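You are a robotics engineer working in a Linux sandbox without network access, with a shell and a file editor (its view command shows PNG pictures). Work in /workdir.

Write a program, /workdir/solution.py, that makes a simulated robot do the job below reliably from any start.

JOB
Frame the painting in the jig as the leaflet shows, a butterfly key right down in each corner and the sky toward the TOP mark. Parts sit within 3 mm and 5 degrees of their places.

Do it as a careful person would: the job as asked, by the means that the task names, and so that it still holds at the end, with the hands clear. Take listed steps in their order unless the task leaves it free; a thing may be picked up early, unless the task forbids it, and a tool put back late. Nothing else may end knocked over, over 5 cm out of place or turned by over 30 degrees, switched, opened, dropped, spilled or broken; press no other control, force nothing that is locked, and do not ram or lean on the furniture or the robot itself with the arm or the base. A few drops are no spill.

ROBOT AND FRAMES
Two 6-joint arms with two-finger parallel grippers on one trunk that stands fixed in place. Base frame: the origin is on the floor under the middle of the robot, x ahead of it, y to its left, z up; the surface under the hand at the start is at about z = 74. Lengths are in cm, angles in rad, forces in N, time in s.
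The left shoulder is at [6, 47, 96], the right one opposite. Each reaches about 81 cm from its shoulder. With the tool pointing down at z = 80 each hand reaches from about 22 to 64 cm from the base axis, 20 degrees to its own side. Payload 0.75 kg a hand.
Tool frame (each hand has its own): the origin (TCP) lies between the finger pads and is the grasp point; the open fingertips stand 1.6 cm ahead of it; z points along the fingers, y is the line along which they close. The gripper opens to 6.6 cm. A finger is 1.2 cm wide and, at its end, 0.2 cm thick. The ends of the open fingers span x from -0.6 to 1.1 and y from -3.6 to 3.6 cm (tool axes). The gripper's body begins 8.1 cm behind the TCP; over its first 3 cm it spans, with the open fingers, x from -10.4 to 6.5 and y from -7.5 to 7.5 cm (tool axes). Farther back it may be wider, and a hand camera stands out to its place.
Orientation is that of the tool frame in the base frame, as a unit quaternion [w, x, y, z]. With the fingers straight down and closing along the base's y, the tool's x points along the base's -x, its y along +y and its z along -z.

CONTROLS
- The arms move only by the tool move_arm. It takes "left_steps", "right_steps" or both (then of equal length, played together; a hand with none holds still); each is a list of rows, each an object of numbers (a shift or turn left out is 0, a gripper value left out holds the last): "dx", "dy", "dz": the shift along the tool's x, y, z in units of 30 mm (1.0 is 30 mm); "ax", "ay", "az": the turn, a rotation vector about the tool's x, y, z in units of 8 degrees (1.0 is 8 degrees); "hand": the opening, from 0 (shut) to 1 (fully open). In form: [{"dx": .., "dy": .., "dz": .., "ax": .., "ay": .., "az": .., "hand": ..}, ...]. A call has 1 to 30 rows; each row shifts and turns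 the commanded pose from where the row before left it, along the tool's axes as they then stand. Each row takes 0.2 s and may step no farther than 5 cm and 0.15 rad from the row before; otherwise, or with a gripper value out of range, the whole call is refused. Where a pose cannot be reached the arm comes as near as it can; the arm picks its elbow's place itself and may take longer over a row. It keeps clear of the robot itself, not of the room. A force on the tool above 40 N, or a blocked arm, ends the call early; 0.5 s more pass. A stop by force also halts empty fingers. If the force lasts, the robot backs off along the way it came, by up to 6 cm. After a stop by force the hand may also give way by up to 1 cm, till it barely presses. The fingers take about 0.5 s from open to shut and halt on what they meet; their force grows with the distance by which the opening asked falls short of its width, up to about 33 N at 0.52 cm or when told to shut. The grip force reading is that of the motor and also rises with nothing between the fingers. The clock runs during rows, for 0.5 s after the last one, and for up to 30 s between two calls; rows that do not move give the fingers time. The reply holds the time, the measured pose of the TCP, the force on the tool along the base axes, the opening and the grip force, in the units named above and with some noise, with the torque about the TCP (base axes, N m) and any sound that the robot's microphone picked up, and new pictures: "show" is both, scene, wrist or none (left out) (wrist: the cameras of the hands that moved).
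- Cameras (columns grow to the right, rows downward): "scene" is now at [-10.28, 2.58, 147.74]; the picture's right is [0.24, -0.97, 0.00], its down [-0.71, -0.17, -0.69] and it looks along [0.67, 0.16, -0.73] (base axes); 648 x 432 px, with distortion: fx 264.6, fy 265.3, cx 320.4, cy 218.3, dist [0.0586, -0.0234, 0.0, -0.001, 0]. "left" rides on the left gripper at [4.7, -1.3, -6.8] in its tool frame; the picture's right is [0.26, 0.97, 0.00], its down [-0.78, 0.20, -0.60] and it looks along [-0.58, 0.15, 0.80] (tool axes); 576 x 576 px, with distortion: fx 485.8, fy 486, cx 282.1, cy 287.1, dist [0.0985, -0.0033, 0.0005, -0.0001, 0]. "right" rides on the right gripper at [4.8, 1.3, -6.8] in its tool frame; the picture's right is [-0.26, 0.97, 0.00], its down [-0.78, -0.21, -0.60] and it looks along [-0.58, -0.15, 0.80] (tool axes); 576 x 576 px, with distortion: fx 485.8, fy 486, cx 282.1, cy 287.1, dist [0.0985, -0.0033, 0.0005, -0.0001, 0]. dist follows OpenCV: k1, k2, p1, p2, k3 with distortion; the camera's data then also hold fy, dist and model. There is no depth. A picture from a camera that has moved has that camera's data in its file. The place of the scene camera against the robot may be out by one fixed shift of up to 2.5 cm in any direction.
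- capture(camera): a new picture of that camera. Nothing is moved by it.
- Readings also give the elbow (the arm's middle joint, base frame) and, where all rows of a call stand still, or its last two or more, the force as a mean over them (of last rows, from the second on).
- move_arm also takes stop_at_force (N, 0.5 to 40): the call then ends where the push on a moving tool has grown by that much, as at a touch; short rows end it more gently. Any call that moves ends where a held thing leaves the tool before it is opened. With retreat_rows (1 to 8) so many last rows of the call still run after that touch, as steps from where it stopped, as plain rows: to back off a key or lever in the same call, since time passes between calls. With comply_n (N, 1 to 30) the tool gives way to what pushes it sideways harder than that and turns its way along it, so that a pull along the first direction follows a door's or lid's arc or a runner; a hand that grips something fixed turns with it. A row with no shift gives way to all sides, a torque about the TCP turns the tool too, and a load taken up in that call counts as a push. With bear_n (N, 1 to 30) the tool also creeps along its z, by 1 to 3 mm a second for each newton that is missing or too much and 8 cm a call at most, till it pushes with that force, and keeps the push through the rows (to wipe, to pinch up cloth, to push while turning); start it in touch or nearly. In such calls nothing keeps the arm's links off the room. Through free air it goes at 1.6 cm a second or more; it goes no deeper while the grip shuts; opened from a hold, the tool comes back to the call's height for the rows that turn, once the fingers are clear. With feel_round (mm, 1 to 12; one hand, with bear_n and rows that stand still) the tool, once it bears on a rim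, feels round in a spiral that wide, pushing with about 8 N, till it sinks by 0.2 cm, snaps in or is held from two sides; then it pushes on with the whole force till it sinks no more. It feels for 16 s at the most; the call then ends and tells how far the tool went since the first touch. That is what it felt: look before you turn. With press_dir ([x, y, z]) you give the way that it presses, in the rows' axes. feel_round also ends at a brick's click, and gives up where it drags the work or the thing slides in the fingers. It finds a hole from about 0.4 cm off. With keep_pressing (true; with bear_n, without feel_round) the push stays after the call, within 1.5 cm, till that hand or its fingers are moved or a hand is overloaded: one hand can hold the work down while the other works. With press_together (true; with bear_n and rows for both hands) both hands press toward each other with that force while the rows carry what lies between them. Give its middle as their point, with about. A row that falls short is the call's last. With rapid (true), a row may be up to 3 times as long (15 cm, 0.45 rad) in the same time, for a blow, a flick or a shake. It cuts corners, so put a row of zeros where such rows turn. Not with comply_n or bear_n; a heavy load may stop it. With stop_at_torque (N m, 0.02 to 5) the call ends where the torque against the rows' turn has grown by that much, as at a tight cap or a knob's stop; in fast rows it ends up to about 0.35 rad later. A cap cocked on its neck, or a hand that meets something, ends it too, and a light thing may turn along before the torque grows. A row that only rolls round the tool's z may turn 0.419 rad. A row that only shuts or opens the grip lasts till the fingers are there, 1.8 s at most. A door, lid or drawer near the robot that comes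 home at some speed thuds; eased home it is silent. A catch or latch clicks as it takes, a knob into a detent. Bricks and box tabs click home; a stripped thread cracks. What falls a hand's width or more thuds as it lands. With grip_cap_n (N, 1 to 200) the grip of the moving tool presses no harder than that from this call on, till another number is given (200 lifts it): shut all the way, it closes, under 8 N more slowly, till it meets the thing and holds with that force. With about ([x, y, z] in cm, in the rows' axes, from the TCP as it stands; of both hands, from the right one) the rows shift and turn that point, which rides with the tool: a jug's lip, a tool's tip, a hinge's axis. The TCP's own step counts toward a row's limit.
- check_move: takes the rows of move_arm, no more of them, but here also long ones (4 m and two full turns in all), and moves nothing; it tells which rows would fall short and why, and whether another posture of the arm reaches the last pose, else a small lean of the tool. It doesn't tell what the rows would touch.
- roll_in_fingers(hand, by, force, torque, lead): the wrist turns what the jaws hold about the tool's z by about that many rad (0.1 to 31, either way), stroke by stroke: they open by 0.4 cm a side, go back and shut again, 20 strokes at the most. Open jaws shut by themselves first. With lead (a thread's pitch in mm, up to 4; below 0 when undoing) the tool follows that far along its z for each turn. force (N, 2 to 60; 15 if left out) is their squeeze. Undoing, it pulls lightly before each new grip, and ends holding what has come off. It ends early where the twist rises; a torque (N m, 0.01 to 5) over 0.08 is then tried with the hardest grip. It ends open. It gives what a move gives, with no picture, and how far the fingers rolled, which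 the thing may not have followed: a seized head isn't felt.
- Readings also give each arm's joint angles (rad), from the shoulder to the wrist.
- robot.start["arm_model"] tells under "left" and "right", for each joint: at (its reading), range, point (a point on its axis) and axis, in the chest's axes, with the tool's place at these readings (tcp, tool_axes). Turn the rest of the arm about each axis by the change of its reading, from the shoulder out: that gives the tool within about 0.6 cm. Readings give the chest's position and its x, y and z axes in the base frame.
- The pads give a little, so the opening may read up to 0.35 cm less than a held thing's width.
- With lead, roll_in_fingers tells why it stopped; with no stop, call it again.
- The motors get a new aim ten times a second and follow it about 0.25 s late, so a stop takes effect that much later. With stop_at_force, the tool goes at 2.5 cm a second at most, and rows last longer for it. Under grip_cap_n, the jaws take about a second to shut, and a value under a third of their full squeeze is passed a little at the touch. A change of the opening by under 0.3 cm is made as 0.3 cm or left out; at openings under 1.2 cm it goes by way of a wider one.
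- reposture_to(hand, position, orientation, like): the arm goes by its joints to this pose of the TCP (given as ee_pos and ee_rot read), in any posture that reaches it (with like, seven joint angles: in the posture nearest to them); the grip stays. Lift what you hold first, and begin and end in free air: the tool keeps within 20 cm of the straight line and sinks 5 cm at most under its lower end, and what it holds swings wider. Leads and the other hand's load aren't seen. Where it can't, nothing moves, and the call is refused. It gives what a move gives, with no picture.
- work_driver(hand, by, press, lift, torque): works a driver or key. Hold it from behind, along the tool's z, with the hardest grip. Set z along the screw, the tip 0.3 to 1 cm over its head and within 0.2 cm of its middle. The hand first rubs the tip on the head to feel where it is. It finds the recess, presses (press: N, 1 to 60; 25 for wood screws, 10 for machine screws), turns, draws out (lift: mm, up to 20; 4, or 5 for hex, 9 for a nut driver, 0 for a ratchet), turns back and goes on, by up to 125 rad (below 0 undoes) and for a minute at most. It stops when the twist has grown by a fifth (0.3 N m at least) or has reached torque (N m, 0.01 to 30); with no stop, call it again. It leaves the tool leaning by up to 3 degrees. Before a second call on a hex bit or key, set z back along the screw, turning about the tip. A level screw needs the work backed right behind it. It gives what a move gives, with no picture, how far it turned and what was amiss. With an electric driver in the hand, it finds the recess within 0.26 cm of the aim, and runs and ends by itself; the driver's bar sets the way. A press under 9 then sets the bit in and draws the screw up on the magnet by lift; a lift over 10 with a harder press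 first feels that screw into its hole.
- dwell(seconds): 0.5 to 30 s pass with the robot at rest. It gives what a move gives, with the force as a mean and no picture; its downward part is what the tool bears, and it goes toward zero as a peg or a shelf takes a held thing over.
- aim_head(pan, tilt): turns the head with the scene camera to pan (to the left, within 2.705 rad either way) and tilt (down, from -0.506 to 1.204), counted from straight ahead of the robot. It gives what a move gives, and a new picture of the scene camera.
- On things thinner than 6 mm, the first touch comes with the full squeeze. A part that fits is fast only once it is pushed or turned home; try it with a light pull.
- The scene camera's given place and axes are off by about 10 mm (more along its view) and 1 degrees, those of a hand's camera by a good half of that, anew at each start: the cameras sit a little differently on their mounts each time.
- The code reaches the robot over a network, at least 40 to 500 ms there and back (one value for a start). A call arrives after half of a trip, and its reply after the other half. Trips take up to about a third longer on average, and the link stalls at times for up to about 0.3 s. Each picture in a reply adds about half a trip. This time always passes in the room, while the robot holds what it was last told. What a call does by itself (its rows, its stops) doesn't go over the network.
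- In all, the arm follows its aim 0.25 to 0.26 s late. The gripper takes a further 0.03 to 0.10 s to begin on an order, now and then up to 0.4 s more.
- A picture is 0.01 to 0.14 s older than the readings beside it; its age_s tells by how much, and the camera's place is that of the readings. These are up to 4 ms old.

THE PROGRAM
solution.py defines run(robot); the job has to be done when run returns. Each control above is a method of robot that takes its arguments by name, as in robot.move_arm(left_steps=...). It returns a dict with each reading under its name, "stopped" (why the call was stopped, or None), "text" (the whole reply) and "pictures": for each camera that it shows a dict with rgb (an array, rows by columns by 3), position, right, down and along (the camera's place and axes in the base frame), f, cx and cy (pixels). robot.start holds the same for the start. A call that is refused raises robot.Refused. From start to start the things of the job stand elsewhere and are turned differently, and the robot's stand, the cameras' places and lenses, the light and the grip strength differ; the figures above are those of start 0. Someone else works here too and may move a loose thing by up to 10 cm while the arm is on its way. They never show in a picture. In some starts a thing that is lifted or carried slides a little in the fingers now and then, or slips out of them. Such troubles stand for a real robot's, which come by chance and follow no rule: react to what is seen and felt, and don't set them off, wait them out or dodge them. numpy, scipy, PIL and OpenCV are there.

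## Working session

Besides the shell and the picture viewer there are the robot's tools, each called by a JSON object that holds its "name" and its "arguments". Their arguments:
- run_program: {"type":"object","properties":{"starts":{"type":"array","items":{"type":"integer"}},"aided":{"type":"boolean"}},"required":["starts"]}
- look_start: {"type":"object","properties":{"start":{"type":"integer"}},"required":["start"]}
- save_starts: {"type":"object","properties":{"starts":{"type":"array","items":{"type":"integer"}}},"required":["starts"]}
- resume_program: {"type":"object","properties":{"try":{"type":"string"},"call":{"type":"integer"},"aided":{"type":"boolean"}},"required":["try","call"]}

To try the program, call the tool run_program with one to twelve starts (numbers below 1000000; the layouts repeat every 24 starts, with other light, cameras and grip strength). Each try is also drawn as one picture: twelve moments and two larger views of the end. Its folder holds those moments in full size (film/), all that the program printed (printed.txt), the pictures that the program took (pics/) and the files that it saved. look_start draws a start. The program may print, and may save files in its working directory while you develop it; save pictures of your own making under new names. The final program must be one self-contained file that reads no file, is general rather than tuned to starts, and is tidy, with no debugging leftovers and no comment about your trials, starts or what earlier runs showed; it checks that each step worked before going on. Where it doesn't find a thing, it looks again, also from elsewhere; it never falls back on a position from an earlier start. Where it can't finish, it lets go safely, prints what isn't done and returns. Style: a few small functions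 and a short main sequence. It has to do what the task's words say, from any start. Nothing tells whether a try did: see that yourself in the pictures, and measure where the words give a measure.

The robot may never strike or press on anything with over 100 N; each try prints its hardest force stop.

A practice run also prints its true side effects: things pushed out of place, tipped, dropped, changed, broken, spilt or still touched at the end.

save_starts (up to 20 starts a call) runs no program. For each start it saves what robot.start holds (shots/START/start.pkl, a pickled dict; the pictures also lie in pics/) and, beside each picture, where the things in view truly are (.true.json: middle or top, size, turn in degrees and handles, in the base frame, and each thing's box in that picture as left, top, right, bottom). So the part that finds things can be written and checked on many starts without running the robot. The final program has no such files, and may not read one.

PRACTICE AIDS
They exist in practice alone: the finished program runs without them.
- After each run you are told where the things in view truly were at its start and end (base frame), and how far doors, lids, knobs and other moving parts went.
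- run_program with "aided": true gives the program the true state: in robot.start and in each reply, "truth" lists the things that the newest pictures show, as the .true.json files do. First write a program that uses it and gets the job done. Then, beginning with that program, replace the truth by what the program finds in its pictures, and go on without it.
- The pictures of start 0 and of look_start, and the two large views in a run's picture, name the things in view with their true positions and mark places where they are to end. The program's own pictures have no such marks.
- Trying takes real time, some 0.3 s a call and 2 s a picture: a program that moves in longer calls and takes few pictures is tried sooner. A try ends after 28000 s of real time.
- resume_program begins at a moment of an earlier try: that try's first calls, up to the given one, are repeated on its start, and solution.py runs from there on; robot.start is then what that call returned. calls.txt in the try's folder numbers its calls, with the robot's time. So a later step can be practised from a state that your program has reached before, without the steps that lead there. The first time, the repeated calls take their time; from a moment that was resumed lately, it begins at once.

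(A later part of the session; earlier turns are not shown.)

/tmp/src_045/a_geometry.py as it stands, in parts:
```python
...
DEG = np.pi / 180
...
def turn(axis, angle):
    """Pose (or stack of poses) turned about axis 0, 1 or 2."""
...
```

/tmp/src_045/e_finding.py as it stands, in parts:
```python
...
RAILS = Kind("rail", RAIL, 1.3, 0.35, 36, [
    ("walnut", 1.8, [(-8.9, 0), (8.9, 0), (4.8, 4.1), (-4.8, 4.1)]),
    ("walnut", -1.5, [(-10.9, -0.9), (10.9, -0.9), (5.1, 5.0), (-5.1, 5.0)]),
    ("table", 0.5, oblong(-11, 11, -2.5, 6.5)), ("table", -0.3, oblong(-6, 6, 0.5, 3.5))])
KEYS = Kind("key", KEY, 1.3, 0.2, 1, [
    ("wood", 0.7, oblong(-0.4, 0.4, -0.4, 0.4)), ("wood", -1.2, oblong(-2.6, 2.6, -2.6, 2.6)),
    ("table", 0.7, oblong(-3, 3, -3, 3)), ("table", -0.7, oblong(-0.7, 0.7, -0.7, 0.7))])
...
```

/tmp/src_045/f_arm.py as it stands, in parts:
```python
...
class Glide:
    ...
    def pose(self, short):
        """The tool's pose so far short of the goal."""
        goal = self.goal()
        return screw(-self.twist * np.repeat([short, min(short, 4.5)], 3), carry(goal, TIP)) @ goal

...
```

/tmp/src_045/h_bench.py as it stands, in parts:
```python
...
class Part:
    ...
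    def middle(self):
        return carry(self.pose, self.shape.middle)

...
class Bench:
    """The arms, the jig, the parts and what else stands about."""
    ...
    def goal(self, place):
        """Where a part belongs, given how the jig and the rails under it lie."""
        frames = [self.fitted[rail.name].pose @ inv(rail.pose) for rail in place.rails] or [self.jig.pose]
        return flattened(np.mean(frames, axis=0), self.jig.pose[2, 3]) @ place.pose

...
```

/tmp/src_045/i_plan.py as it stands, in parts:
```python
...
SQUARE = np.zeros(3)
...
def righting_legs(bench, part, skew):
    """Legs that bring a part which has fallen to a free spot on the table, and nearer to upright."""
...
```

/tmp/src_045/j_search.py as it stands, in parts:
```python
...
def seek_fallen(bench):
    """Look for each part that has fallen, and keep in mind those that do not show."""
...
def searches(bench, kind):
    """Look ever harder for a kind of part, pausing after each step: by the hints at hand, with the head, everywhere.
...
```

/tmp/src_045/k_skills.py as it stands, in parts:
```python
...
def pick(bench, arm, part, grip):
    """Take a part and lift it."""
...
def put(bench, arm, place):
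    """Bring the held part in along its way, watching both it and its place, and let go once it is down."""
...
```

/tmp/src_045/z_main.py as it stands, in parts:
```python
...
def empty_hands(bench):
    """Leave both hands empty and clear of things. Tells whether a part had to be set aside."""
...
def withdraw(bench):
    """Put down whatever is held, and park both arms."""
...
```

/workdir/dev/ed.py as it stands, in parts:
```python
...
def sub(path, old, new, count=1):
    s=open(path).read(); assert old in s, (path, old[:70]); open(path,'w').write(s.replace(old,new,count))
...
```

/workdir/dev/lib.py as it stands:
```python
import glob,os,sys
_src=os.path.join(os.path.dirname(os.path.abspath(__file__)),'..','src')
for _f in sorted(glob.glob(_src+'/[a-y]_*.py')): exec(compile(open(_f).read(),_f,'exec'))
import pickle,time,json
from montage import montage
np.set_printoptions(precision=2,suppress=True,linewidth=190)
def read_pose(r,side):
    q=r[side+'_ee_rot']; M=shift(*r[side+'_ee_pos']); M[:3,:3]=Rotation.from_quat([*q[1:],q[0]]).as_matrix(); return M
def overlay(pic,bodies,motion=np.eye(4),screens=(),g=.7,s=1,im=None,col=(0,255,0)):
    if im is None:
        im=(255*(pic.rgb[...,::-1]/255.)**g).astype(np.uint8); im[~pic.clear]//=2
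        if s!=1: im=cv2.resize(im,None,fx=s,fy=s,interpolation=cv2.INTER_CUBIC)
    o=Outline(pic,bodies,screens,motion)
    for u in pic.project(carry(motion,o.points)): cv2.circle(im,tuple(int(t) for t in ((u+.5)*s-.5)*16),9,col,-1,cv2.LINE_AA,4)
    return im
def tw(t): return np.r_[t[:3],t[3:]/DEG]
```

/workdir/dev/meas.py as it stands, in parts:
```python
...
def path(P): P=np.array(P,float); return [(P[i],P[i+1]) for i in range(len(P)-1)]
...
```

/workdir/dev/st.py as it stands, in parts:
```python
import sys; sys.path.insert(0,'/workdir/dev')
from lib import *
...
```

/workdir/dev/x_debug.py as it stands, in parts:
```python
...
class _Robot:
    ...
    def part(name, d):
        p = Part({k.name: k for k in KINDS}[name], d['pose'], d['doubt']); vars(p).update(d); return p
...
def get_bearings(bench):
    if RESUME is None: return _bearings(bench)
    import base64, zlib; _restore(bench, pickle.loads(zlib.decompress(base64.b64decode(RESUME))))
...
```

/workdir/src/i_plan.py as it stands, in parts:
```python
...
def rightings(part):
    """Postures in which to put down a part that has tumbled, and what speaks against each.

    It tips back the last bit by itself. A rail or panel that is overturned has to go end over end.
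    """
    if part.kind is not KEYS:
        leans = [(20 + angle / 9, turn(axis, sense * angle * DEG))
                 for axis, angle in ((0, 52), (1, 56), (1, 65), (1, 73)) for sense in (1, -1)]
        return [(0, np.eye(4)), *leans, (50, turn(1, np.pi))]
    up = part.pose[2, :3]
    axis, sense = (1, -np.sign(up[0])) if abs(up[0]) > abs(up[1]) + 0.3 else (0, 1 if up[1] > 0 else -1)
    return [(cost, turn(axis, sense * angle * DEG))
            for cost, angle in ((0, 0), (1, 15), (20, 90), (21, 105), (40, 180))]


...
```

```bash
cd /workdir; cat src/f_arm.py; cat dev/build.py
```

```text
# ---------------------------------------------------------------- the arms

OPEN = 6.6
DROOP = np.array([0, 2.3, 2.7, 8, 7, 0]) * 1e-3       # rad that a joint gives for each N m of weight
STICK = np.array([3.5, 13, 9, 3.8, 3.3, 6.3]) * 1e-3  # rad by which friction holds a joint back
BRISK = np.array([3, 9, 9, 4, 7, 4]) * 1e-3           # rad for each cm at which a joint turns steadily
RUN_UP = 2.5
STIFFNESS = np.array([100, 245, 250, 48, 110, 20])    # N m for each rad
USUAL_WEIGHT = np.array([0, 8.5, 4, 0, 0, 0])
# What the readings miss, by its usual size: each joint's zero, its give under weight, the shoulder's
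# place, the tool's place on the wrist, and a part for each joint that passes with the posture.
ZERO, GIVE, SHOULDER, WRIST, PASSING = slice(6), slice(6, 12), slice(12, 15), slice(15, 21), slice(21, 27)
ERRORS = np.r_[np.full(6, 1.6 * DEG), np.array([0, 0.15, 0.4, 1, 1, 0]) * DEG, 2.5, 2.5, 0.3,
               np.full(3, 0.15), np.full(3, 0.3 * DEG), np.array([0.08, 0.08, 0.1, 0.2, 0.2, 0.2]) * DEG]


class Trouble(Exception):
    """A step did not work out."""


class DeadEnd(Trouble):
    """Trouble that a new try is unlikely to mend."""


class Arm:
    """One arm with its camera. It learns from pictures where its tool truly is."""

    def __init__(self, robot, side):
        self.robot, self.side, self.sign = robot, side, 1 if side == "left" else -1
        self.error, self.doubt = np.zeros(len(ERRORS)), np.diag(ERRORS ** 2)
        reply = robot.dwell(seconds=0.5)
        self.q = self.angles(reply)
        self.read(reply)
        self.aim = self.q - DROOP * weight_torques(self.sign, self.q)
        self.heading = np.zeros(6)
        self.mount = self.given_mount = inv(forward(self.sign, self.q)) @ self.capture().pose
        self.held = self.grip = self.taken = None
        self.slipped = False

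    def angles(self, reply):
        """The joint readings, which are coarse, refined by the reading of the tool's pose."""
        q, pose = np.delete(reply[self.side + "_joint angles"], 2), shift(*reply[self.side + "_ee_pos"])
        pose[:3, :3] = Rotation.from_quat(np.roll(reply[self.side + "_ee_rot"], -1)).as_matrix()
        weights = np.repeat([0.06, 1], 3)
        slopes = jacobian(self.sign, q) * weights[:, None]
        return q + np.linalg.solve(slopes.T @ slopes + np.eye(6),
                                   slopes.T @ (weights * between(forward(self.sign, q), pose)))

    def read(self, reply):
        self.track(self.angles(reply))
        self.gap = reply[self.side + "_finger_gap"]

    def track(self, q):
        keep = np.ones(len(ERRORS))
        keep[PASSING] = np.exp(-norm(q - self.q) / 0.4 - 0.03)
        self.error = self.error * keep
        self.doubt = self.doubt * np.outer(keep, keep) + np.diag((1 - keep ** 2) * ERRORS ** 2)
        self.q = q

    # ---- where the tool truly is

    def tool(self, q=None, error=None):
        q, e = self.q if q is None else q, self.error if error is None else error
        q = q + e[ZERO] + e[PASSING] + e[GIVE] * (weight_torques(self.sign, q) - USUAL_WEIGHT)
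        return shift(*e[SHOULDER]) @ forward(self.sign, q) @ screw(e[WRIST])

    def rough_tools(self, q):
        e = self.error
        return shift(*e[SHOULDER]) @ forward(self.sign, q + e[ZERO]) @ screw(e[WRIST])

    def rough_joints(self, tools):
        e = self.error
        return inverse(self.sign, shift(*-e[SHOULDER]) @ tools @ inv(screw(e[WRIST]))) - e[ZERO]

    def joints(self, tool):
        """The readings at which the tool truly has a pose."""
        q = self.rough_joints(tool) - self.error[PASSING]
        if np.isfinite(q).all():
            q = q - self.error[GIVE] * (weight_torques(self.sign, q) - USUAL_WEIGHT)
        if not within_limits(q):
            raise Trouble(f"the {self.side} hand cannot reach there")
        return q

    def sensitivity(self):
        """The tool's twist about the base origin for each of the errors."""
        tool = self.tool()
        steps = [twist_of(tool, self.tool(error=self.error + 1e-5 * e)) for e in np.eye(len(ERRORS))]
        return np.array(steps).T * 1e5

    def modes(self):
        """Twists by which the tool may be off."""
        slopes, floor = self.sensitivity(), wobble(self.tool(), 0.05, 0.2 * DEG)
        return np.linalg.cholesky(2 * slopes @ self.doubt @ slopes.T + floor.T @ floor).T

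    def learn(self, picture, fit, loose=STILL):
        """Take in a fit to this hand's picture. Along the loose modes the things may be off, not the hand."""
        weight = fit.weight / (1 + fit.count / 25)
        pull = loose @ weight
        weight = weight - pull.T @ np.linalg.solve(pull @ loose.T + np.eye(len(loose)), pull)
        slopes, tool = self.sensitivity(), self.tool()
        gain = self.doubt @ slopes.T @ np.linalg.solve(
            np.eye(6) + weight @ slopes @ self.doubt @ slopes.T, weight)
        self.error = self.error + gain @ twist_of(tool, inv(fit.motion) @ tool)
        self.doubt = self.doubt - gain @ slopes @ self.doubt
        self.doubt = (self.doubt + self.doubt.T) / 2
        picture.pose = self.camera()

    def unsettle(self):
        """Trust less what the last pictures told, for things have not gone as they should."""
        self.doubt[PASSING, PASSING] += np.diag((2 * ERRORS[PASSING]) ** 2)

    def learn_height(self, point, height):
        """Take in how high a point of the tool truly is."""
        x, y, z = carry(self.tool(), point)
        slopes = np.array([0, 0, 1, y, -x, 0]) @ self.sensitivity()
        gain = self.doubt @ slopes / (slopes @ self.doubt @ slopes + 0.04 ** 2)
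        self.error, self.doubt = self.error + gain * (height - z), self.doubt - np.outer(gain, slopes @ self.doubt)

    # ---- moving

    def send(self, aims, gap=None):
        """Command these joint angles, one a row."""
        poses = forward(self.sign, np.array([self.aim, *aims]))
        rows = []
        for step in inv(poses[:-1]) @ poses[1:]:
            values = np.r_[step[:3, 3] / 3, Rotation.from_matrix(step[:3, :3]).as_rotvec() / (8 * DEG)]
            rows.append(dict(zip(("dx", "dy", "dz", "ax", "ay", "az"), values.tolist())))
        if gap is not None:
            rows[0]["hand"] = float(np.clip(gap / OPEN, 0, 1))
        for first in range(0, len(rows), 30):
            try:
                reply = self.robot.move_arm(**{self.side + "_steps": rows[first:first + 30]}, show="none")
            except self.robot.Refused as refusal:
                raise Trouble(f"a move was refused: {refusal}") from None
            self.read(reply)
            self.aim = aims[first:first + 30][-1]
            self.slipped = bool(self.held) and (self.gap < 0.4 or "left the tool" in reply["text"])
            if self.slipped or reply["stopped"] or "short by" in reply["text"]:
                self.regain()
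                raise Trouble(f"the {self.held.kind.name} slipped out" if self.slipped else
                              f"the {self.side} arm was stopped: {reply['stopped'] or 'out of reach'}")

    def regain(self):
        """Make the commanded pose known again, where the arm stands."""
        self.aim, self.heading = self.q - DROOP * weight_torques(self.sign, self.q), np.zeros(6)
        pose = forward(self.sign, self.aim)
        try:
            self.read(self.robot.reposture_to(
                hand=self.side, position=pose[:3, 3].tolist(), like=np.insert(self.aim, 2, 0).tolist(),
                orientation=np.roll(Rotation.from_matrix(pose[:3, :3]).as_quat(), 1).tolist()))
        except self.robot.Refused:
            pass

    def follow(self, waypoints, stride=4.0, gap=None):
        """Go through joint readings in rows of `stride` cm, leading each joint by its droop and friction."""
        aims, last = [self.aim], self.q
        for q in waypoints:
            self.heading = np.where(np.abs(q - last) > 0.002, np.sign(q - last), self.heading)
            lead = self.heading * STICK - DROOP * weight_torques(self.sign, q)
            aims += spaced(self.sign, aims[-1], last + lead, 4.0)
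            aims += spaced(self.sign, aims[-1], q + lead, stride)
            last = q
        self.send(aims[1:] + aims[-1:], gap)

    def slide(self, tool, stride=1.0, gap=None):
        """Take the tool to a pose in a roughly straight line."""
        start = self.tool()
        twist = between(start, tool)
        count = 1 + int(norm(twist[:3]) / 2)
        self.follow([self.joints(screw(twist * (i + 1) / count, start[:3, 3]) @ start) for i in range(count)],
                    stride, gap)

    def pushing(self, point, force):
        """How far to aim beyond a touch so that a point of the tool presses straight down."""
        return -0.01 * force * jacobian(self.sign, self.q, point)[2] / STIFFNESS

    def bear(self, point, force):
        """Press down with a point of the tool for a moment, and tell how low it got."""
        rest, push = self.aim, self.pushing(point, force)
        self.send([rest + share * push for share in (0.15, 0.3, 0.45, 0.6, 0.8, 1, 1, 1)])
        lowest = carry(self.tool(), point)[2]
        self.send([rest + share * push for share in (0.6, 0.2, 0, 0)])
        return lowest

    def fingers_to(self, gap):
        self.send([self.aim] * 4, gap)

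    def capture(self):
        return Picture(self.robot.capture(camera=self.side)["pictures"][self.side])

    def look(self):
        """A picture from this hand."""
        picture = self.capture()
        self.track(inverse(self.sign, picture.pose @ inv(self.given_mount)))
        picture.pose = self.camera()
        return picture

    def camera(self):
        return self.tool() @ self.mount

    def find_mount(self):
        """Measure how the camera sits on the gripper, from the fingers that it shows."""
        for gaps in ((3.5, OPEN), (2.5, 5, OPEN), (4.2, OPEN)):
            jobs = []
            for gap in gaps:
                self.fingers_to(gap)
                picture = self.look()
                picture.pose = self.mount
                jobs.append((picture, fingers(np.eye(4), self.gap), []))
            fit = align(jobs, wobble(self.mount, 0.55, 0.5 * DEG))
            if fit.score > 0.6:
                break
        self.mount = inv(fit.motion) @ self.mount


class Glide:
    """A straight run of the fingertips to a pose, during which every joint keeps turning its own way.

    Friction then holds each joint back by the same amount every time, and that amount is learnt and led.
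    `goal` is a function that gives the tool's pose at the end, by the newest knowledge.
    `blocked` grows with each stop in a row at which the tool stays too high; above 1, something holds it up.
    """

    def __init__(self, arm, goal, way):
        q, spins = arm.joints(goal()), RANDOM.normal(size=(4000, 3)) * 0.5 * DEG
        twists = np.c_[np.tile(way / norm(way), (len(spins), 1)), spins]
        rates = np.linalg.solve(jacobian(arm.sign, q, TIP), twists.T).T
        costs = 3 * (np.maximum(1 - np.abs(rates) / BRISK, 0) ** 2).sum(1) + norm(spins / DEG, axis=1) ** 2
        best = (costs + 9 * ~within_limits(q - 6 * rates, 0.03)).argmin()
        self.arm, self.goal, self.twist, self.ways = arm, goal, twists[best], np.sign(rates[best])
        self.lead, self.gain, self.blocked = self.ways * STICK, 1.0, 0

    def pose(self, short):
        """The tool's pose so far short of the goal."""
        goal = self.goal()
        return screw(-self.twist * np.repeat([short, min(short, 4.5)], 3), carry(goal, TIP)) @ goal

    def aim_for(self, q):
        return q + self.lead - DROOP * weight_torques(self.arm.sign, q)

    def to(self, short, gap=None):
        """Stop so far short of the goal, after backing off for a run-up if there is no room for one."""
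        arm, q = self.arm, self.arm.joints(self.pose(short))
        if ((q - arm.q) * self.ways / BRISK).min() < 0.3:
            back = arm.joints(self.pose(short + RUN_UP))
            arm.follow([back], 1.5)
        else:
            back = arm.q
        aims = spaced(arm.sign, arm.aim, self.aim_for(back), 4.0)
        self.run(aims + spaced(arm.sign, aims[-1], self.aim_for(q), 0.7), gap)
        above = self.miss(short)[1]
        self.blocked = self.blocked + min(above / 0.9, 0.6) if above > 0.25 else 0
        if self.blocked <= 1:
            self.lead = self.lead + self.gain * (q - arm.q)
            self.gain = max(0.5, 0.85 * self.gain)

    def settle(self, short, slack):
        """Repeat a stop until the fingertips are near enough to their line."""
        for attempt in range(5):
            if self.miss(short)[0] < slack + 0.02 * attempt:
                break
            self.to(short)

    def on(self, short, beyond=0.0, force=0.0):
        """Go on from a stop to the goal, or aim beyond it. With a force, press down on the way."""
        arm = self.arm
        end = self.pose(self.miss(short)[1] / self.twist[2] - beyond)
        step = arm.joints(end) - arm.joints(self.pose(short))
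        if force:
            push = arm.pushing(TIP, force)
            self.run([arm.aim + way * step + share * push for way, share in (
                (0.2, 0), (0.4, 0), (0.45, 0.1), (0.45, 0.2), (0.45, 0.35), (0.45, 0.5), (0.45, 0.7),
                (0.45, 1), (0.45, 1), (0.45, 1), (0.7, 0.7), (1, 0.3), (1, 0))])
        else:
            self.run(spaced(arm.sign, arm.aim, arm.aim + step, 0.25))

    def run(self, aims, gap=None):
        self.arm.heading = self.ways
        self.arm.send(aims + aims[-1:] * 2, gap)

    def miss(self, short, points=TIP[None]):
        """How far, at worst, some points of the tool are beside where they should be, and how far above."""
        off = carry(self.arm.tool(), points) - carry(self.pose(short), points)
        above = off[:, 2].mean()
        off -= above * self.twist[:3] / self.twist[2]
        return norm(off[:, :2], axis=1).max(), above


def twist_of(start, end):
    """The twist about the base origin that takes one pose to another near it."""
    step = between(start, end)
    return np.r_[step[:3] - np.cross(step[3:], start[:3, 3]), step[3:]]


def spaced(sign, start, end, stride):
    """Joint angles from start (left out) to end, close enough to each other for one row."""
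    poses = forward(sign, start + np.outer(np.linspace(0, 1, 21), end - start))
    turns = Rotation.from_matrix(poses[:-1, :3, :3].transpose(0, 2, 1) @ poses[1:, :3, :3]).magnitude()
    count = 1 + int(20 * max(norm(np.diff(poses[:, :3, 3], axis=0), axis=1).max() / stride, turns.max() / 0.135))
    return list(start + np.outer(np.arange(1, count + 1) / count, end - start))


"""build.py [final] [stop=NAME] [resume=STATEFILE] [extra.py]: concatenates src modules (and the debug hooks) into solution.py"""
import glob,sys,os,base64
os.chdir('/workdir')
opt=dict((a.split('=',1)+[1])[:2] for a in sys.argv[1:])
s=''.join(open(f).read() for f in sorted(glob.glob('src/[a-z]_*.py'))).rstrip()+'\n'
if 'final' not in opt:
    blob=base64.b64encode(open(opt['resume'],'rb').read()) if 'resume' in opt else None
    s+='\n\nSTOP_BEFORE = %r\nRESUME = %r\n'%(opt.get('stop'),blob)+open('dev/x_debug.py').read()
    s+=''.join(open(f).read() for f in opt if f.endswith('.py'))
open('solution.py','w').write(s); compile(s,'solution.py','exec')
```

```bash
cd /workdir; grep -n "put spruce" runs/045_start170/log.txt runs/045_start175/log.txt; awk '/put spruce/{f=1} f' runs/045_start170/log.txt | cut -c1-220 | head -70
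```

```text
runs/045_start170/log.txt:1625:[556] put spruce panel (48.08 -5.42 76.00 y1.5 t0.0)
runs/045_start175/log.txt:1873:[645] put spruce panel (45.85 -13.31 76.00 y-0.5 t0.0)
[556] put spruce panel (48.08 -5.42 76.00 y1.5 t0.0)
  [557] =align P pic557 s0.71 n217 d[-0.07 -0.08 -0.14] r[-0.   0.3 -0.4]
  [557] =align JRRRRKKKKP pic557 s0.43 n63 d[-0.  0. -0.] r[-0.  0.  0.]
  [559] =route r q[ 0.81  0.93  0.83 -0.09  1.26 -2.25] miss [-3. -8. 12.  1. -4.  3.]
  [560] =align P pic560 s0.69 n217 d[-0.07  0.05 -0.09] r[ 0.5 -0.5 -0.6]
  [560] =align JRRRRKKKKP pic560 s0.77 n121 d[0.1  0.09 0.12] r[ 0.4 -0.2 -0.2]
  [561] =to r 1.8 off [-0.04  0.04 -0.29] [-0.   0.1 -0.1] F[-1. -0.  2.]
  [562] =align P pic562 s0.72 n210 d[-0.06  0.05 -0.09] r[ 0.9  0.3 -0.2]
  [562] =align JRRRRKKKKP pic562 s0.71 n199 d[0.09 0.02 0.08] r[ 0.2 -0.1 -0.2]
    [563] =to r 0.6 off [ 0.02 -0.06 -0.02] [-0.1 -0.1  0.2] F[ 1. -0.  1.]
    [564] =align P pic564 s0.80 n217 d[-0.03  0.03 -0.09] r[ 0.1  0.5 -0.2]
    [564] =align JRRRRKKKKP pic564 s0.63 n337 d[0.03 0.07 0.04] r[ 0.2  0.  -0.2]
    [566] =to r 0.6 off [0.03 0.03 0.01] [ 0.1  0.3 -0.1] F[ 0. -1.  1.]
    [567] =align P pic567 s0.80 n217 d[-0.02  0.03 -0.08] r[ 0.   0.4 -0.2]
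    [567] =align JRRRRKKKKP pic567 s0.64 n331 d[ 0.02  0.06 -0.01] r[ 0.2  0.1 -0.2]
  [567] =line_up (48.14 -5.52 77.23 y1.4 t0.4) truth []
  [567] on r 0.6 off [ 0.07 -0.06  0.03] [-0.1  0.1 -0. ] F[ 0. -1.  1.]
  [568] =on r 0.0 off [ 0.06 -0.05 -0.05] [-0.1 -0.2 -0.2] F[-0. -1.  0.]
  [568] let_go (48.15 -5.49 76.60 y1.3 t0.3)
    [569] =fingers_to 6.60 -> 6.60
[571] =align JRRRRKKKKP pic571 s0.71 n549 d[-0.01 -0.05 -0.06] r[-0.2  0.1  0.2]
[571] =align P pic571 s0.82 n210 d[0.02 0.09 0.  ] r[ 0.   0.  -0.4]
[571] =align P pic571 s0.97 n208 d[ 0.23  0.16 -0.27] r[-0.   0.  -0.1]
[571] =misfit [0.33 0.37] off (0.30 0.08 0.33 y-0.3 t0.3) []
[571] press 14 [48.37 -5.32 78.33]
  [572] =route r q[ 0.81  0.94  0.82 -0.18  1.19 -2.2 ] miss [-1. -1.  2. -2.  2.  3.]
  [573] =align JRRRRKKKKP pic573 s0.76 n276 d[-0.12  0.03  0.  ] r[-0.1 -0.   0. ]
  [574] =to r 1.8 off [-0.06 -0.02 -0.23] [-0.2  0.1  0.2] F[ 0. -0.  2.]
  [575] =to r 0.5 off [-0.    0.05  0.04] [ 0.1 -0.2 -0.2] F[-0. -1.  3.]
  [575] on r 0.5 off [-0.    0.05  0.04] [ 0.1 -0.2 -0.2] F[-0. -1.  3.]
  [576] =on r 0.0 off [ 0.    0.12 -0.21] [ 0.2 -0.  -0.1] F[1. 0. 1.]
  [576] bear 14 [48.37 -5.2  78.12]
  [578] =bear 77.93 [48.32 -5.25 77.98]
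[579] review ['barn panel']
  [580] =align JRRRRKKKKP pic580 s0.00 n0 d[0. 0. 0.] r[0. 0. 0.]
  [580] =align P pic580 s0.00 n0 d[0. 0. 0.] r[0. 0. 0.]
  [580] =align P pic580 s0.00 n0 d[0. 0. 0.] r[0. 0. 0.]
  [581] =route r q[ 0.91  0.84  1.03 -0.36  0.85 -2.31] miss [-2. -7. -3. -0.  6.  3.]
  [582] =align JRRRRKKKKP pic582 s0.57 n973 d[-0.03  0.06 -0.  ] r[ 0.1 -0.1 -0. ]
  [582] =align P pic582 s0.87 n281 d[0.01 0.01 0.  ] r[0.  0.  0.1]
  [582] =align P pic582 s0.85 n291 d[-0.04  0.06 -0.06] r[1.8 0.2 0.1]
  [582] =misfit [0.1 0. ] off (0.02 0.07 0.00 y-0.2 t0.0) []
[583] =route l q[-0.15 -0.52  2.19  0.    1.47 -0.15] miss [ 3.  7.  4. -3. -4.  6.]
[584] =route r q[-0.15 -0.52  2.19  0.    1.47 -0.15] miss [-5.  1. -7. -0.  8. -1.]
[584] #### end t=1252 real=1123
```

```bash
cd /workdir; cat dev/x_flip.py; cat dev/ed.py; cat dev/t_right.py; ls runs/045_start175 | head -80 | tr '\n' ' '; grep -n "####\|put table\|At the" runs/045_start175/log.txt | cut -c1-170 | head -50
```

```text
# ---- practice only: turn a rail and a panel over before the job, to try out the righting
_gb = get_bearings
def get_bearings(bench):
    global rightings
    _gb(bench); keep = rightings
    for kind in (RAILS, (BARNS, SPRUCES)[int(abs(sum(bench.robot.start['left_ee_pos'])) * 100) % 2]):
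        rightings = lambda part: [(angle / 9, turn(1, sense * (180 - angle) * DEG)) for angle in (56, 65, 73) for sense in (1, -1)]
        try:
            parts = next(p for p in searches(bench, kind) if p)
            cost, part, arm, grip, stop = min(itertools.chain(*(righting_legs(bench, p, SQUARE) for p in parts[:2])), key=lambda l: l[0])
            rightings = keep
            dbg('FLIP', kind.name, cost); pick(bench, arm, part, grip); put(bench, arm, stop); seek_fallen(bench)
        except (Trouble, ValueError) as e:
            dbg('FLIP failed', e); rightings = keep; empty_hands(bench)
import os; os.chdir('/workdir')
def sub(path, old, new, count=1):
    s=open(path).read(); assert old in s, (path, old[:70]); open(path,'w').write(s.replace(old,new,count))
def span(path, a, b, new):
    s=open(path).read(); i=s.index(a); j=s.index(b,i+1) if b else len(s); open(path,'w').write(s[:i]+new+s[j:])
A,B,C,D,E_,F,G,H,I,J,K,Z=['src/'+f for f in sorted(os.listdir('src')) if f.endswith('.py')][:12]
X='dev/x_debug.py'
from t_fall6 import *
def show_leg(b,leg,t):
    if not leg: print('   no leg %.0fs'%(time.time()-t)); return
    part,arm,grip,stop=leg; T=part.pose@grip.tool; P=b.goal(stop); U=P@grip.tool
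    print('   %s w%.1f tip%s pick tilt %.0f q%s -> %s tilt %.0f at %s tool tilt %.0f q%s %.0fs'%(arm.side,grip.width,carry(grip.tool,TIP),np.arccos(-T[2,2])/DEG,arm.rough_joints(T),stop.name,np.arccos(P[2,2])/DEG,P[:3,3],np.arccos(-U[2,2])/DEG,arm.rough_joints(U),time.time()-t),flush=True)
rng=np.random.default_rng(int(sys.argv[1]))
for run,c0,kind,place in (('043_start179',487,BARNS,PICTURE[0]),('035_start134',199,RAILS,BOTTOM)):
    for n in range(4):
        b=restore(run,c0); b.fallen=[]; b.loose=[p for p in b.loose if p.kind is not kind]
        side=[OVERTURNED[kind.shape],OVERTURNED[kind.shape],OVERTURNED[kind.shape],FACES][n]
        while True:
            pose=kind.shape.lowered(planar(rng.uniform(32,58),rng.uniform(-35,35),0,rng.uniform(0,6.3))@side,TABLE); p=Part(kind,pose,SEEN)
            if over(b.room()[1],pose,kind.shape.points)>-.1: break
        b.loose.append(p); t=time.time(); print(pl(p)); show_leg(b,plan(b,[p],place),t)
calls.txt film film.png fits.pkz log.txt pics printed.txt solution.py state_125.pkz state_161.pkz state_186.pkz state_205.pkz state_228.pkz state_248.pkz state_272.pkz state_292.pkz state_315.pkz state_363.pkz state_410.pkz state_461.pkz state_515.pkz state_52.pkz state_569.pkz state_590.pkz state_611.pkz state_636.pkz state_77.pkz state_79.pkz 158:[41] put table (45.00 4.00 83.18 y-180.0 t107.0)
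267:[65] put table (31.00 -34.00 80.24 y90.0 t115.0)
348:[79] #### fill top rail t=203 real=193
404:[125] #### fill bottom rail t=305 real=261
461:[161] #### fill left rail t=380 real=320
505:[186] #### fill right rail t=428 real=364
521:[194] put table (43.00 8.00 82.65 y-90.0 t73.0)
622:[218] put table (47.00 10.00 82.65 y15.0 t73.0)
683:[238] put table (43.00 16.00 82.65 y-165.0 t73.0)
759:[261] put table (41.00 18.00 82.65 y-135.0 t73.0)
824:[282] put table (43.00 16.00 82.65 y-165.0 t73.0)
912:[304] put table (35.00 12.00 82.65 y-105.0 t73.0)
929:[315] #### fill right rail t=802 real=718
975:[327] put table (37.00 4.00 74.00 y30.0 t0.0)
1039:[363] #### fill top right key t=916 real=811
1240:[410] #### fill top left key t=1020 real=899
1373:[461] #### fill bottom right key t=1138 real=991
1547:[515] #### fill bottom left key t=1264 real=1099
1687:[569] #### fill barn panel t=1388 real=1189
1701:[577] put table (33.00 -36.00 79.39 y105.0 t65.0)
1792:[600] put table (51.00 -36.00 79.69 y-135.0 t73.0)
1859:[636] #### fill spruce panel t=1554 real=1319
1915:[670] #### end t=1624 real=1368
```

```bash
cd /workdir; cat > /tmp/e1.py <<'EOF'
import sys; sys.path.insert(0,'/workdir/dev')
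from ed import *
sub(I,'''    It tips back the last bit by itself. A rail or panel that is overturned has to go end over end.
    """
    if part.kind is not KEYS:
        leans = [(20 + angle / 9, turn(axis, sense * angle * DEG))
                 for axis, angle in ((0, 52), (1, 56), (1, 65), (1, 73)) for sense in (1, -1)]
        return [(0, np.eye(4)), *leans, (50, turn(1, np.pi))]
''','''    It tips back the last bit by itself. A rail or panel that is overturned has to go end over end,
    a rail balanced over its tip so that it does not twist as it tips.
    """
    if part.kind is not KEYS:
        balance = 10.5 * DEG * (part.kind is RAILS)
        sideways = [(26, turn(0, sense * 52 * DEG)) for sense in (1, -1)]
        endways = [(15 + angle / 5, turn(1, sense * angle * DEG) @ turn(2, sense * balance))
                   for angle in (56, 65, 73) for sense in (1, -1)]
        return [(0, np.eye(4)), *sideways, *endways, (50, turn(1, np.pi))]
''')
EOF
python3 /tmp/e1.py; cat dev/t_fall6.py | head -20; timeout 550 python3 dev/t_right.py 1
```

```text
"""replay the first pictures of all searches for fallen rails and panels with the present code"""
from t_fall3 import *
import lib
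def pl(p): P=p.pose; return '%s(%.1f %.1f %.1f y%.0f t%.0f)'%(p.kind.name[0],*p.middle(),yaw_of(P)/DEG,np.arccos(np.clip(P[2,2],-1,1))/DEG)
def allcases():
    for run in sorted(glob.glob('/workdir/runs/0[34]*_start*')):
        run=os.path.basename(run); f='/workdir/runs/%s/log.txt'%run
        if run<'032' or not os.path.exists(f) or not os.path.exists(f[:-7]+'fits.pkz'): continue
        log=open(f).read()
        found=re.findall(r'\[(\d+)\] find_fallen (rail|barn panel|spruce panel) \[([^\]]*)\].*?\[(\d+)\] (=find_fallen [^\n]*|####)',log,re.S)
        if not found: continue
        F,files=load(run)
        for c0,kind,at,c1,res in found:
            if os.path.exists('/workdir/runs/%s/state_%s.pkz'%(run,c0)): yield run,int(c0),kind,[(c,files[c]) for c in sorted(files) if int(c0)<c<=int(c1)],res
if __name__=='__main__':
  cases=list(allcases()); sel=sys.argv[1]
  for n,(run,c0,kind,pics,res) in enumerate(cases):
    if (sel in '01' and n%2!=int(sel)) or (sel not in '01' and str(n) not in sel.split(',')) or not pics: continue
    c,f=pics[0]; b,arm,pic=prep(run,c0,f); t=time.time()
    if not b.fallen: continue
b(45.3 31.5 75.0 y-128 t180)
   left w5.8 tip[3.8 0.  1. ] pick tilt 45 q[ 0.8   0.7   1.84 -0.88  1.04  2.4 ] -> table tilt 65 at [47.   34.   79.39] tool tilt 70 q[ 0.78  0.65  1.96 -1.29  1.29 -0.59] 8s
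b(32.7 17.7 75.0 y14 t180)
   left w5.8 tip[3.8 0.  1. ] pick tilt 45 q[0.47 0.95 1.28 0.58 1.55 0.52] -> table tilt 65 at [39.   16.   79.39] tool tilt 70 q[ 0.35  1.05  1.03  0.98  1.93 -2.37] 8s
b(40.6 20.2 75.0 y-71 t180)
   left w5.8 tip[-3.8  0.   1. ] pick tilt 40 q[ 0.31  0.5   2.26  1.83  0.55 -2.58] -> table tilt 65 at [41.   20.   79.39] tool tilt 75 q[0.3  0.56 2.42 2.46 1.2  0.08] 9s
b(36.3 -16.7 76.9 y-89 t90)
   right w2.0 tip[ 0. -2.  1.] pick tilt 0 q[ 0.8   0.6   1.74 -0.03  0.81 -0.82] -> table tilt 52 at [ 39.  -24.   76.3] tool tilt 38 q[ 0.45  0.83  1.46  0.38  1.42 -1.08] 12s
r(37.8 21.5 74.9 y67 t180)
   left w4.3 tip[-3.8   2.15  0.9 ] pick tilt 45 q[ 1.04  0.94  1.3  -0.62  1.48 -0.7 ] -> table tilt 65 at [39.   22.   82.06] tool tilt 71 q[ 0.27  0.96  1.11  0.92  1.93 -2.49] 15s
r(54.0 24.2 74.9 y-10 t180)
   left w4.3 tip[3.8  2.15 0.9 ] pick tilt 30 q[ 0.49  0.79  1.48 -0.43  0.42 -2.48] -> table tilt 73 at [55.   22.   82.51] tool tilt 77 q[ 0.67  0.86  1.8  -2.24  1.04  2.57] 8s
r(48.6 23.1 74.9 y-78 t180)
   left w4.3 tip[-3.8   2.15  0.9 ] pick tilt 35 q[ 0.63  1.11  0.86 -0.4   1.67 -0.68] -> table tilt 73 at [49.   22.   82.51] tool tilt 73 q[ 0.89  0.91  1.56 -1.6   1.19  2.6 ] 8s
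r(57.1 -23.6 76.2 y174 t90)
   right w0.8 tip[0.   3.55 0.4 ] pick tilt 15 q[ 0.4   0.81  1.23 -0.06  0.89  0.61] -> table tilt 65 at [ 59.   -24.    82.06] tool tilt 67 q[0.05 0.67 1.86 2.13 0.81 0.11] 5s
```

```bash
cd /workdir; cat > dev/x_flip2.py <<'EOF'
# ---- practice only: turn a rail over and back again and again
def run(robot):
    global rightings
    bench = Bench(robot); get_bearings(bench); keep = rightings
    over_ = lambda part: [(angle / 5, turn(1, sense * (180 - angle) * DEG) @ turn(2, sense * 10.5 * DEG)) for angle in (56, 65, 73) for sense in (1, -1)]
    parts = next(p for p in searches(bench, RAILS) if p); spot_ = parts[0].middle()
    for n in range(9):
        try:
            empty_hands(bench); seek_fallen(bench)
            parts = next(p for p in searches(bench, RAILS) if p)
            part = min(parts, key=lambda p: norm(p.middle() - spot_))
            up = part.pose[2, 2]
            print('turn', n, 'up %.2f' % up, part.middle().round(1))
            rightings = over_ if up > 0.9 else keep
            cost, part, arm, grip, stop = min(righting_legs(bench, part, SQUARE), key=lambda l: l[0])
            rightings = keep
            print('   lean %.0f cost %.0f' % (np.arccos(bench.goal(stop)[2, 2]) / DEG, cost))
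            pick(bench, arm, part, grip); put(bench, arm, stop); spot_ = part.middle()
        except (Trouble, ValueError) as e:
            print('failed', e); rightings = keep
    withdraw(bench)
EOF
tail -30 dev/x_debug.py; python3 dev/build.py dev/x_flip2.py
```

```text
def _restore(bench, st):
    def part(name, d):
        p = Part({k.name: k for k in KINDS}[name], d['pose'], d['doubt']); vars(p).update(d); return p
    for a, d in zip(bench.arms, st['arms']): vars(a).update(d)
    bench.jig = Body(JIG, st['jig']); bench.extent = np.unpackbits(st['extent']).reshape(GRID.shape[:2]) > 0
    bench.obstacles = (st['obstacles'] / 5 + TABLE).astype(np.float32); bench.head_fix = st['head_fix']
    bench.loose = [part(*p) for p in st['loose']]; bench.fitted = {k: part(*p) for k, p in st['fitted'].items()}
    _N['call'] += st['call']
    if 'more' in st:
        bench.lost_at, f, falls = st['more']; bench.fallen = [part(*p) for p in ([f] if isinstance(f, tuple) else f or [])]
        bench.falls = Counter({dict(R=RAIL, K=KEY, P=PANEL)[k]: v for k, v in falls.items()} if isinstance(falls, dict) else [KEY] * falls + [p.shape for p in bench.fallen])
_fill = fill_next
def fill_next(bench):
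    name = bench.unfilled()[0].name
    if STOP_BEFORE and name.startswith(STOP_BEFORE): _dump(bench, name); dbg('#### STOP before', name); raise SystemError('debug stop')
    if not any(a.held for a in bench.arms): _dump(bench, name)
    dbg('#### fill', name, 't=%.0f real=%.0f' % (_ST.get('reply', {}).get('clock', 0), time.time() - _ST['t0']))
    if time.time() - _ST['t0'] > 4000: raise SystemError('debug time-out')
    try: _fill(bench)
    except ValueError: traceback.print_exc(file=_LOG); raise
_Bench, _bearings, _run = Bench, get_bearings, run
def get_bearings(bench):
    if RESUME is None: return _bearings(bench)
    import base64, zlib; _restore(bench, pickle.loads(zlib.decompress(base64.b64decode(RESUME))))
def run(robot):
    _ST['t0'] = time.time(); r = _Robot(robot)
    try: _run(r)
    except Exception: traceback.print_exc(file=sys.stdout); traceback.print_exc(file=_LOG)
    dbg('#### end t=%.0f real=%.0f' % (_ST.get('reply', {}).get('clock', 0), time.time() - _ST['t0']))
    import zlib; open('fits.pkz', 'wb').write(zlib.compress(pickle.dumps((_FITS, _PICS))))
```

```bash
cd /workdir; sed -i 's/^def run(robot):$/def _run(robot):/' dev/x_flip2.py; python3 dev/build.py dev/x_flip2.py
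```

```text
(no output)
```

{"name": "run_program", "arguments": {"starts": [175,170,168]}}

```text
start 175: the program ran to its end; ended at 206 s after 79 calls; force stops 0; side effects: none; picture: runs/046_start175/film.png
truly, at the start (base frame, cm): walnut rail middle [32.7, 9.9, 74.9], turned -5.0 degrees; butterfly key middle [52.1, -21.3, 74.8], turned -116.0 degrees; walnut rail middle [34.2, 18.1, 74.9], turned -4.0 degrees; butterfly key middle [46.9, -34.8, 74.8], turned -160.0 degrees; walnut rail middle [37.5, 30.1, 74.9], turned -3.0 degrees; butterfly key middle [51.6, -37.6, 74.8], turned -91.0 degrees; walnut rail middle [51.4, 20.6, 74.9], turned 89.0 degrees; butterfly key middle [45.7, -40.5, 74.8], turned -23.0 degrees; barn panel middle [28.9, -30.4, 75.0], turned 7.0 degrees; spruce panel middle [42.2, -26.6, 75.0], turned 104.0 degrees; floor slat middle [35.7, 39.3, 74.7], turned -1.0 degrees; carrier end middle [51.0, 45.5, 81.5], turned -180.0 degrees; floor slat middle [35.7, 45.9, 74.7], turned 1.0 degrees; soccer ball middle [65.1, 40.4, 84.2], turned -107.0 degrees; frame leaflet middle [71.6, -17.6, 87.3], turned -88.0 degrees; floor slat middle [35.7, 52.5, 74.7], turned 0.0 degrees
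truly, at the end (base frame, cm): walnut rail middle [32.7, 9.9, 74.9], turned -5.0 degrees; butterfly key middle [52.1, -21.3, 74.8], turned -116.0 degrees; walnut rail middle [35.7, 25.6, 74.9], turned -2.0 degrees; butterfly key middle [46.9, -34.8, 74.8], turned -160.0 degrees; walnut rail middle [37.5, 30.1, 74.9], turned -3.0 degrees; butterfly key middle [51.6, -37.6, 74.8], turned -91.0 degrees; walnut rail middle [51.4, 20.6, 74.9], turned 89.0 degrees; butterfly key middle [45.7, -40.5, 74.8], turned -23.0 degrees; barn panel middle [28.9, -30.4, 75.0], turned 7.0 degrees; spruce panel middle [42.2, -26.6, 75.0], turned 104.0 degrees; floor slat middle [35.7, 52.5, 74.7], turned 0.0 degrees; floor slat middle [35.7, 45.9, 74.7], turned 1.0 degrees; bit holder middle [31.7, 60.5, 74.8], turned 0.0 degrees; floor slat middle [35.7, 39.3, 74.7], turned -1.0 degrees; handle key middle [33.1, 69.2, 77.3], turned 0.0 degrees; carrier end middle [51.0, 45.5, 81.5], turned -180.0 degrees
turn 0 up 1.00 [35.2 14.8 74.9]
   lean 115 cost 18
turn 1 up -1.00 [36.  18.3 74.9]
   lean 73 cost 32
turn 2 up -1.00 [36.7 22.3 74.9]
failed min() iterable argument is empty
turn 3 up -1.00 [36.7 22.3 74.9]
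failed min() iterable argument is empty
turn 4 up -1.00 [36.7 22.3 74.9]
failed min() iterable argument is empty
turn 5 up -1.00 [36.7 22.3 74.9]
failed min() iterable argument is empty
turn 6 up -1.00 [36.7 22.3 74.9]
failed min() iterable argument is empty
turn 7 up -1.00 [36.7 22.3 74.9]
failed min() iterable argument is empty
turn 8 up -1.00 [36.7 22.3 74.9]
failed min() iterable argument is empty

start 170: the program ran to its end; ended at 303 s after 127 calls; force stops 0; side effects: none; picture: runs/046_start170/film.png
truly, at the start (base frame, cm): walnut rail middle [34.4, 13.8, 74.9], turned 10.0 degrees; butterfly key middle [48.4, -22.1, 74.8], turned -46.0 degrees; walnut rail middle [40.2, 22.4, 74.9], turned -5.0 degrees; butterfly key middle [52.6, -17.3, 74.8], turned 32.0 degrees; walnut rail middle [39.9, 33.9, 74.9], turned -10.0 degrees; butterfly key middle [59.7, -29.1, 74.8], turned -69.0 degrees; walnut rail middle [59.2, 23.3, 74.9], turned 100.0 degrees; butterfly key middle [53.6, -39.0, 74.8], turned 116.0 degrees; barn panel middle [46.3, -30.6, 75.0], turned 95.0 degrees; spruce panel middle [33.0, -1.3, 75.0], turned -5.0 degrees; floor slat middle [40.7, 44.3, 74.7], turned -1.0 degrees; carrier end middle [56.0, 50.5, 81.5], turned -180.0 degrees; floor slat middle [40.7, 50.9, 74.7], turned 1.0 degrees; floor slat middle [40.7, 57.5, 74.7], turned 0.0 degrees; soccer ball middle [83.0, 36.5, 84.2], turned -86.0 degrees
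truly, at the end (base frame, cm): walnut rail middle [34.4, 13.8, 74.9], turned 10.0 degrees; butterfly key middle [48.4, -22.1, 74.8], turned -46.0 degrees; walnut rail middle [41.5, 28.5, 74.9], turned 176.0 degrees; butterfly key middle [52.6, -17.3, 74.8], turned 32.0 degrees; walnut rail middle [39.7, 34.2, 74.9], turned -8.0 degrees; butterfly key middle [59.7, -29.1, 74.8], turned -69.0 degrees; walnut rail middle [59.2, 23.3, 74.9], turned 100.0 degrees; butterfly key middle [53.6, -39.0, 74.8], turned 116.0 degrees; barn panel middle [46.3, -30.6, 75.0], turned 95.0 degrees; spruce panel middle [33.0, -1.3, 75.0], turned -5.0 degrees; floor slat middle [40.7, 50.9, 74.7], turned 1.0 degrees; floor slat middle [40.7, 44.3, 74.7], turned -1.0 degrees; floor slat middle [40.7, 57.5, 74.7], turned 0.0 degrees; bit holder middle [36.7, 65.5, 74.8], turned 0.0 degrees; handle key middle [38.1, 74.2, 77.3], turned 0.0 degrees; carrier end middle [56.0, 50.5, 81.5], turned -180.0 degrees
turn 0 up 1.00 [37.5 21.6 74.9]
   lean 115 cost 16
turn 1 up -1.00 [42.  25.8 74.9]
   lean 65 cost 31
turn 2 up 1.00 [35.9 22.3 74.9]
   lean 107 cost 16
turn 3 up 1.00 [46.  22.6 74.9]
   lean 107 cost 16
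turn 4 up 1.00 [38.6 27.8 74.9]
failed min() iterable argument is empty
turn 5 up 1.00 [38.6 27.8 74.9]
failed min() iterable argument is empty
turn 6 up 1.00 [38.6 27.8 74.9]
failed min() iterable argument is empty
turn 7 up 1.00 [38.6 27.8 74.9]
failed min() iterable argument is empty
turn 8 up 1.00 [38.6 27.8 74.9]
failed min() iterable argument is empty

start 168: the program ran to its end; ended at 591 s after 216 calls; force stops 0; side effects: none; picture: runs/046_start168/film.png
truly, at the start (base frame, cm): walnut rail middle [42.6, 14.7, 74.9], turned 0.0 degrees; butterfly key middle [67.1, -17.8, 74.8], turned -158.0 degrees; walnut rail middle [45.8, 22.2, 74.9], turned 8.0 degrees; butterfly key middle [67.2, -22.9, 74.8], turned -89.0 degrees; walnut rail middle [43.6, 33.9, 74.9], turned 155.0 degrees; butterfly key middle [62.4, -32.1, 74.8], turned -107.0 degrees; walnut rail middle [62.1, 29.5, 74.9], turned -85.0 degrees; butterfly key middle [51.7, -38.0, 74.8], turned -20.0 degrees; barn panel middle [43.3, -30.9, 75.0], turned -162.0 degrees; spruce panel middle [49.5, -17.6, 75.0], turned -101.0 degrees; floor slat middle [45.7, 44.3, 74.7], turned -1.0 degrees; floor slat middle [45.7, 50.9, 74.7], turned 1.0 degrees; carrier end middle [61.0, 50.5, 81.5], turned -180.0 degrees; floor slat middle [45.7, 57.5, 74.7], turned 0.0 degrees; soccer ball middle [81.6, 41.2, 84.2], turned -104.0 degrees
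truly, at the end (base frame, cm): walnut rail middle [57.1, 20.0, 74.9], turned 132.0 degrees; butterfly key middle [67.1, -17.8, 74.8], turned -158.0 degrees; walnut rail middle [45.2, 21.9, 74.9], turned 1.0 degrees; butterfly key middle [67.2, -22.9, 74.8], turned -89.0 degrees; walnut rail middle [43.6, 33.9, 74.9], turned 155.0 degrees; butterfly key middle [62.4, -32.1, 74.8], turned -107.0 degrees; walnut rail middle [62.0, 30.0, 74.9], turned -85.0 degrees; butterfly key middle [51.7, -38.0, 74.8], turned -20.0 degrees; barn panel middle [43.3, -30.9, 75.0], turned -162.0 degrees; spruce panel middle [49.5, -17.6, 75.0], turned -101.0 degrees; floor slat middle [45.7, 50.9, 74.7], turned 1.0 degrees; floor slat middle [45.7, 44.3, 74.7], turned -1.0 degrees; floor slat middle [45.7, 57.5, 74.7], turned 0.0 degrees; bit holder middle [41.7, 65.5, 74.8], turned 0.0 degrees; handle key middle [43.1, 74.2, 77.3], turned 0.0 degrees; carrier end middle [61.0, 50.5, 81.5], turned -180.0 degrees
turn 0 up 1.00 [40.9 14.4 74.9]
   lean 107 cost 18
turn 1 up 1.00 [47.8 13.5 74.9]
   lean 115 cost 17
turn 2 up -1.00 [45.7 15.5 74.9]
   lean 73 cost 32
failed the rail slipped out
turn 3 up -1.00 [45.1 16.5 74.9]
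   lean 73 cost 44
turn 4 up 0.90 [52.  17.6 75.5]
   lean 107 cost 21
turn 5 up 1.00 [51.2 20.1 76.7]
   lean 107 cost 19
turn 6 up 1.00 [52.4 17.1 74.9]
   lean 107 cost 20
turn 7 up 0.97 [56.6 21.7 76. ]
   lean 107 cost 31
failed the grip on the rail failed
turn 8 up 0.96 [56.6 21.6 76.2]
   lean 107 cost 31
failed the grip on the rail failed
```

```bash
cd /workdir; grep -n "put table\|let_go\|fingers_to\|find_fallen\|pick " runs/046_start175/log.txt | cut -c1-200 | head -40; ls runs/046_start175/film; cat runs/046_start175/calls.txt | sed -n 50,82p | cut -c1-120
```

```text
1:[6] =fingers_to 3.50 -> 3.50
2:[8] =fingers_to 6.60 -> 6.61
4:[11] =fingers_to 3.50 -> 3.50
5:[13] =fingers_to 6.60 -> 6.61
125:[33] pick left rail (35.00 12.65 74.00 y-5.0 t0.0) tilt -45 x -3.8 w 4.3 h 0.9
137:  [40] =fingers_to 0.00 -> 4.20
138:[41] put table (33.00 16.00 82.83 y38.7 t115.0)
153:  [51] let_go (33.03 16.03 82.85 y38.7 t115.3)
154:    [52] =fingers_to 5.30 -> 5.29
155:[53] find_fallen rail [40.46 15.81 74.9 ]
179:[55] =find_fallen ['(35.07 20.24 75.80 y25.1 t180.0) mid [35.98 18.29 74.9 ]'] | truth []
180:[55] pick left rail (35.07 20.24 75.80 y25.1 t180.0) tilt 35 x -3.8 w 4.3 h 0.9
194:  [62] =fingers_to 0.00 -> 4.23
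195:[63] put table (33.00 16.00 82.51 y-32.4 t73.0)
210:  [73] let_go (33.05 15.98 82.55 y-31.1 t72.4)
211:    [74] =fingers_to 5.33 -> 5.32
212:[75] find_fallen rail [39.65 18.09 74.9 ]
249:[77] =find_fallen ['(38.44 24.62 74.00 y-3.5 t0.0) mid [38.57 26.77 74.9 ]', '(36.82 24.48 75.80 y-2.1 t180.0) mid [36.74 22.33 74.9 ]'] | truth []
00_0s.png
01_13s.png
02_34s.png
03_49s.png
04_61s.png
05_83s.png
06_98s.png
07_118s.png
08_132s.png
09_158s.png
10_190s.png
11_206s.png
50 120.7 s capture
51 123.5 s move_arm
52 125.3 s move_arm
53 127.5 s move_arm
54 132.3 s move_arm
55 132.7 s capture
56 147.9 s move_arm
57 148.2 s capture
58 151.6 s move_arm
59 152.0 s capture
60 154.9 s move_arm
61 157.6 s move_arm
62 159.4 s move_arm
63 161.6 s move_arm
64 161.9 s capture
65 169.2 s move_arm
66 169.5 s capture
67 171.2 s move_arm
68 173.4 s move_arm
69 173.8 s capture
70 175.5 s move_arm
71 177.8 s move_arm
72 178.1 s capture
73 180.9 s move_arm
74 182.7 s move_arm
75 184.9 s move_arm
76 190.1 s move_arm
77 190.4 s capture
78 203.9 s move_arm
79 205.4 s move_arm
```

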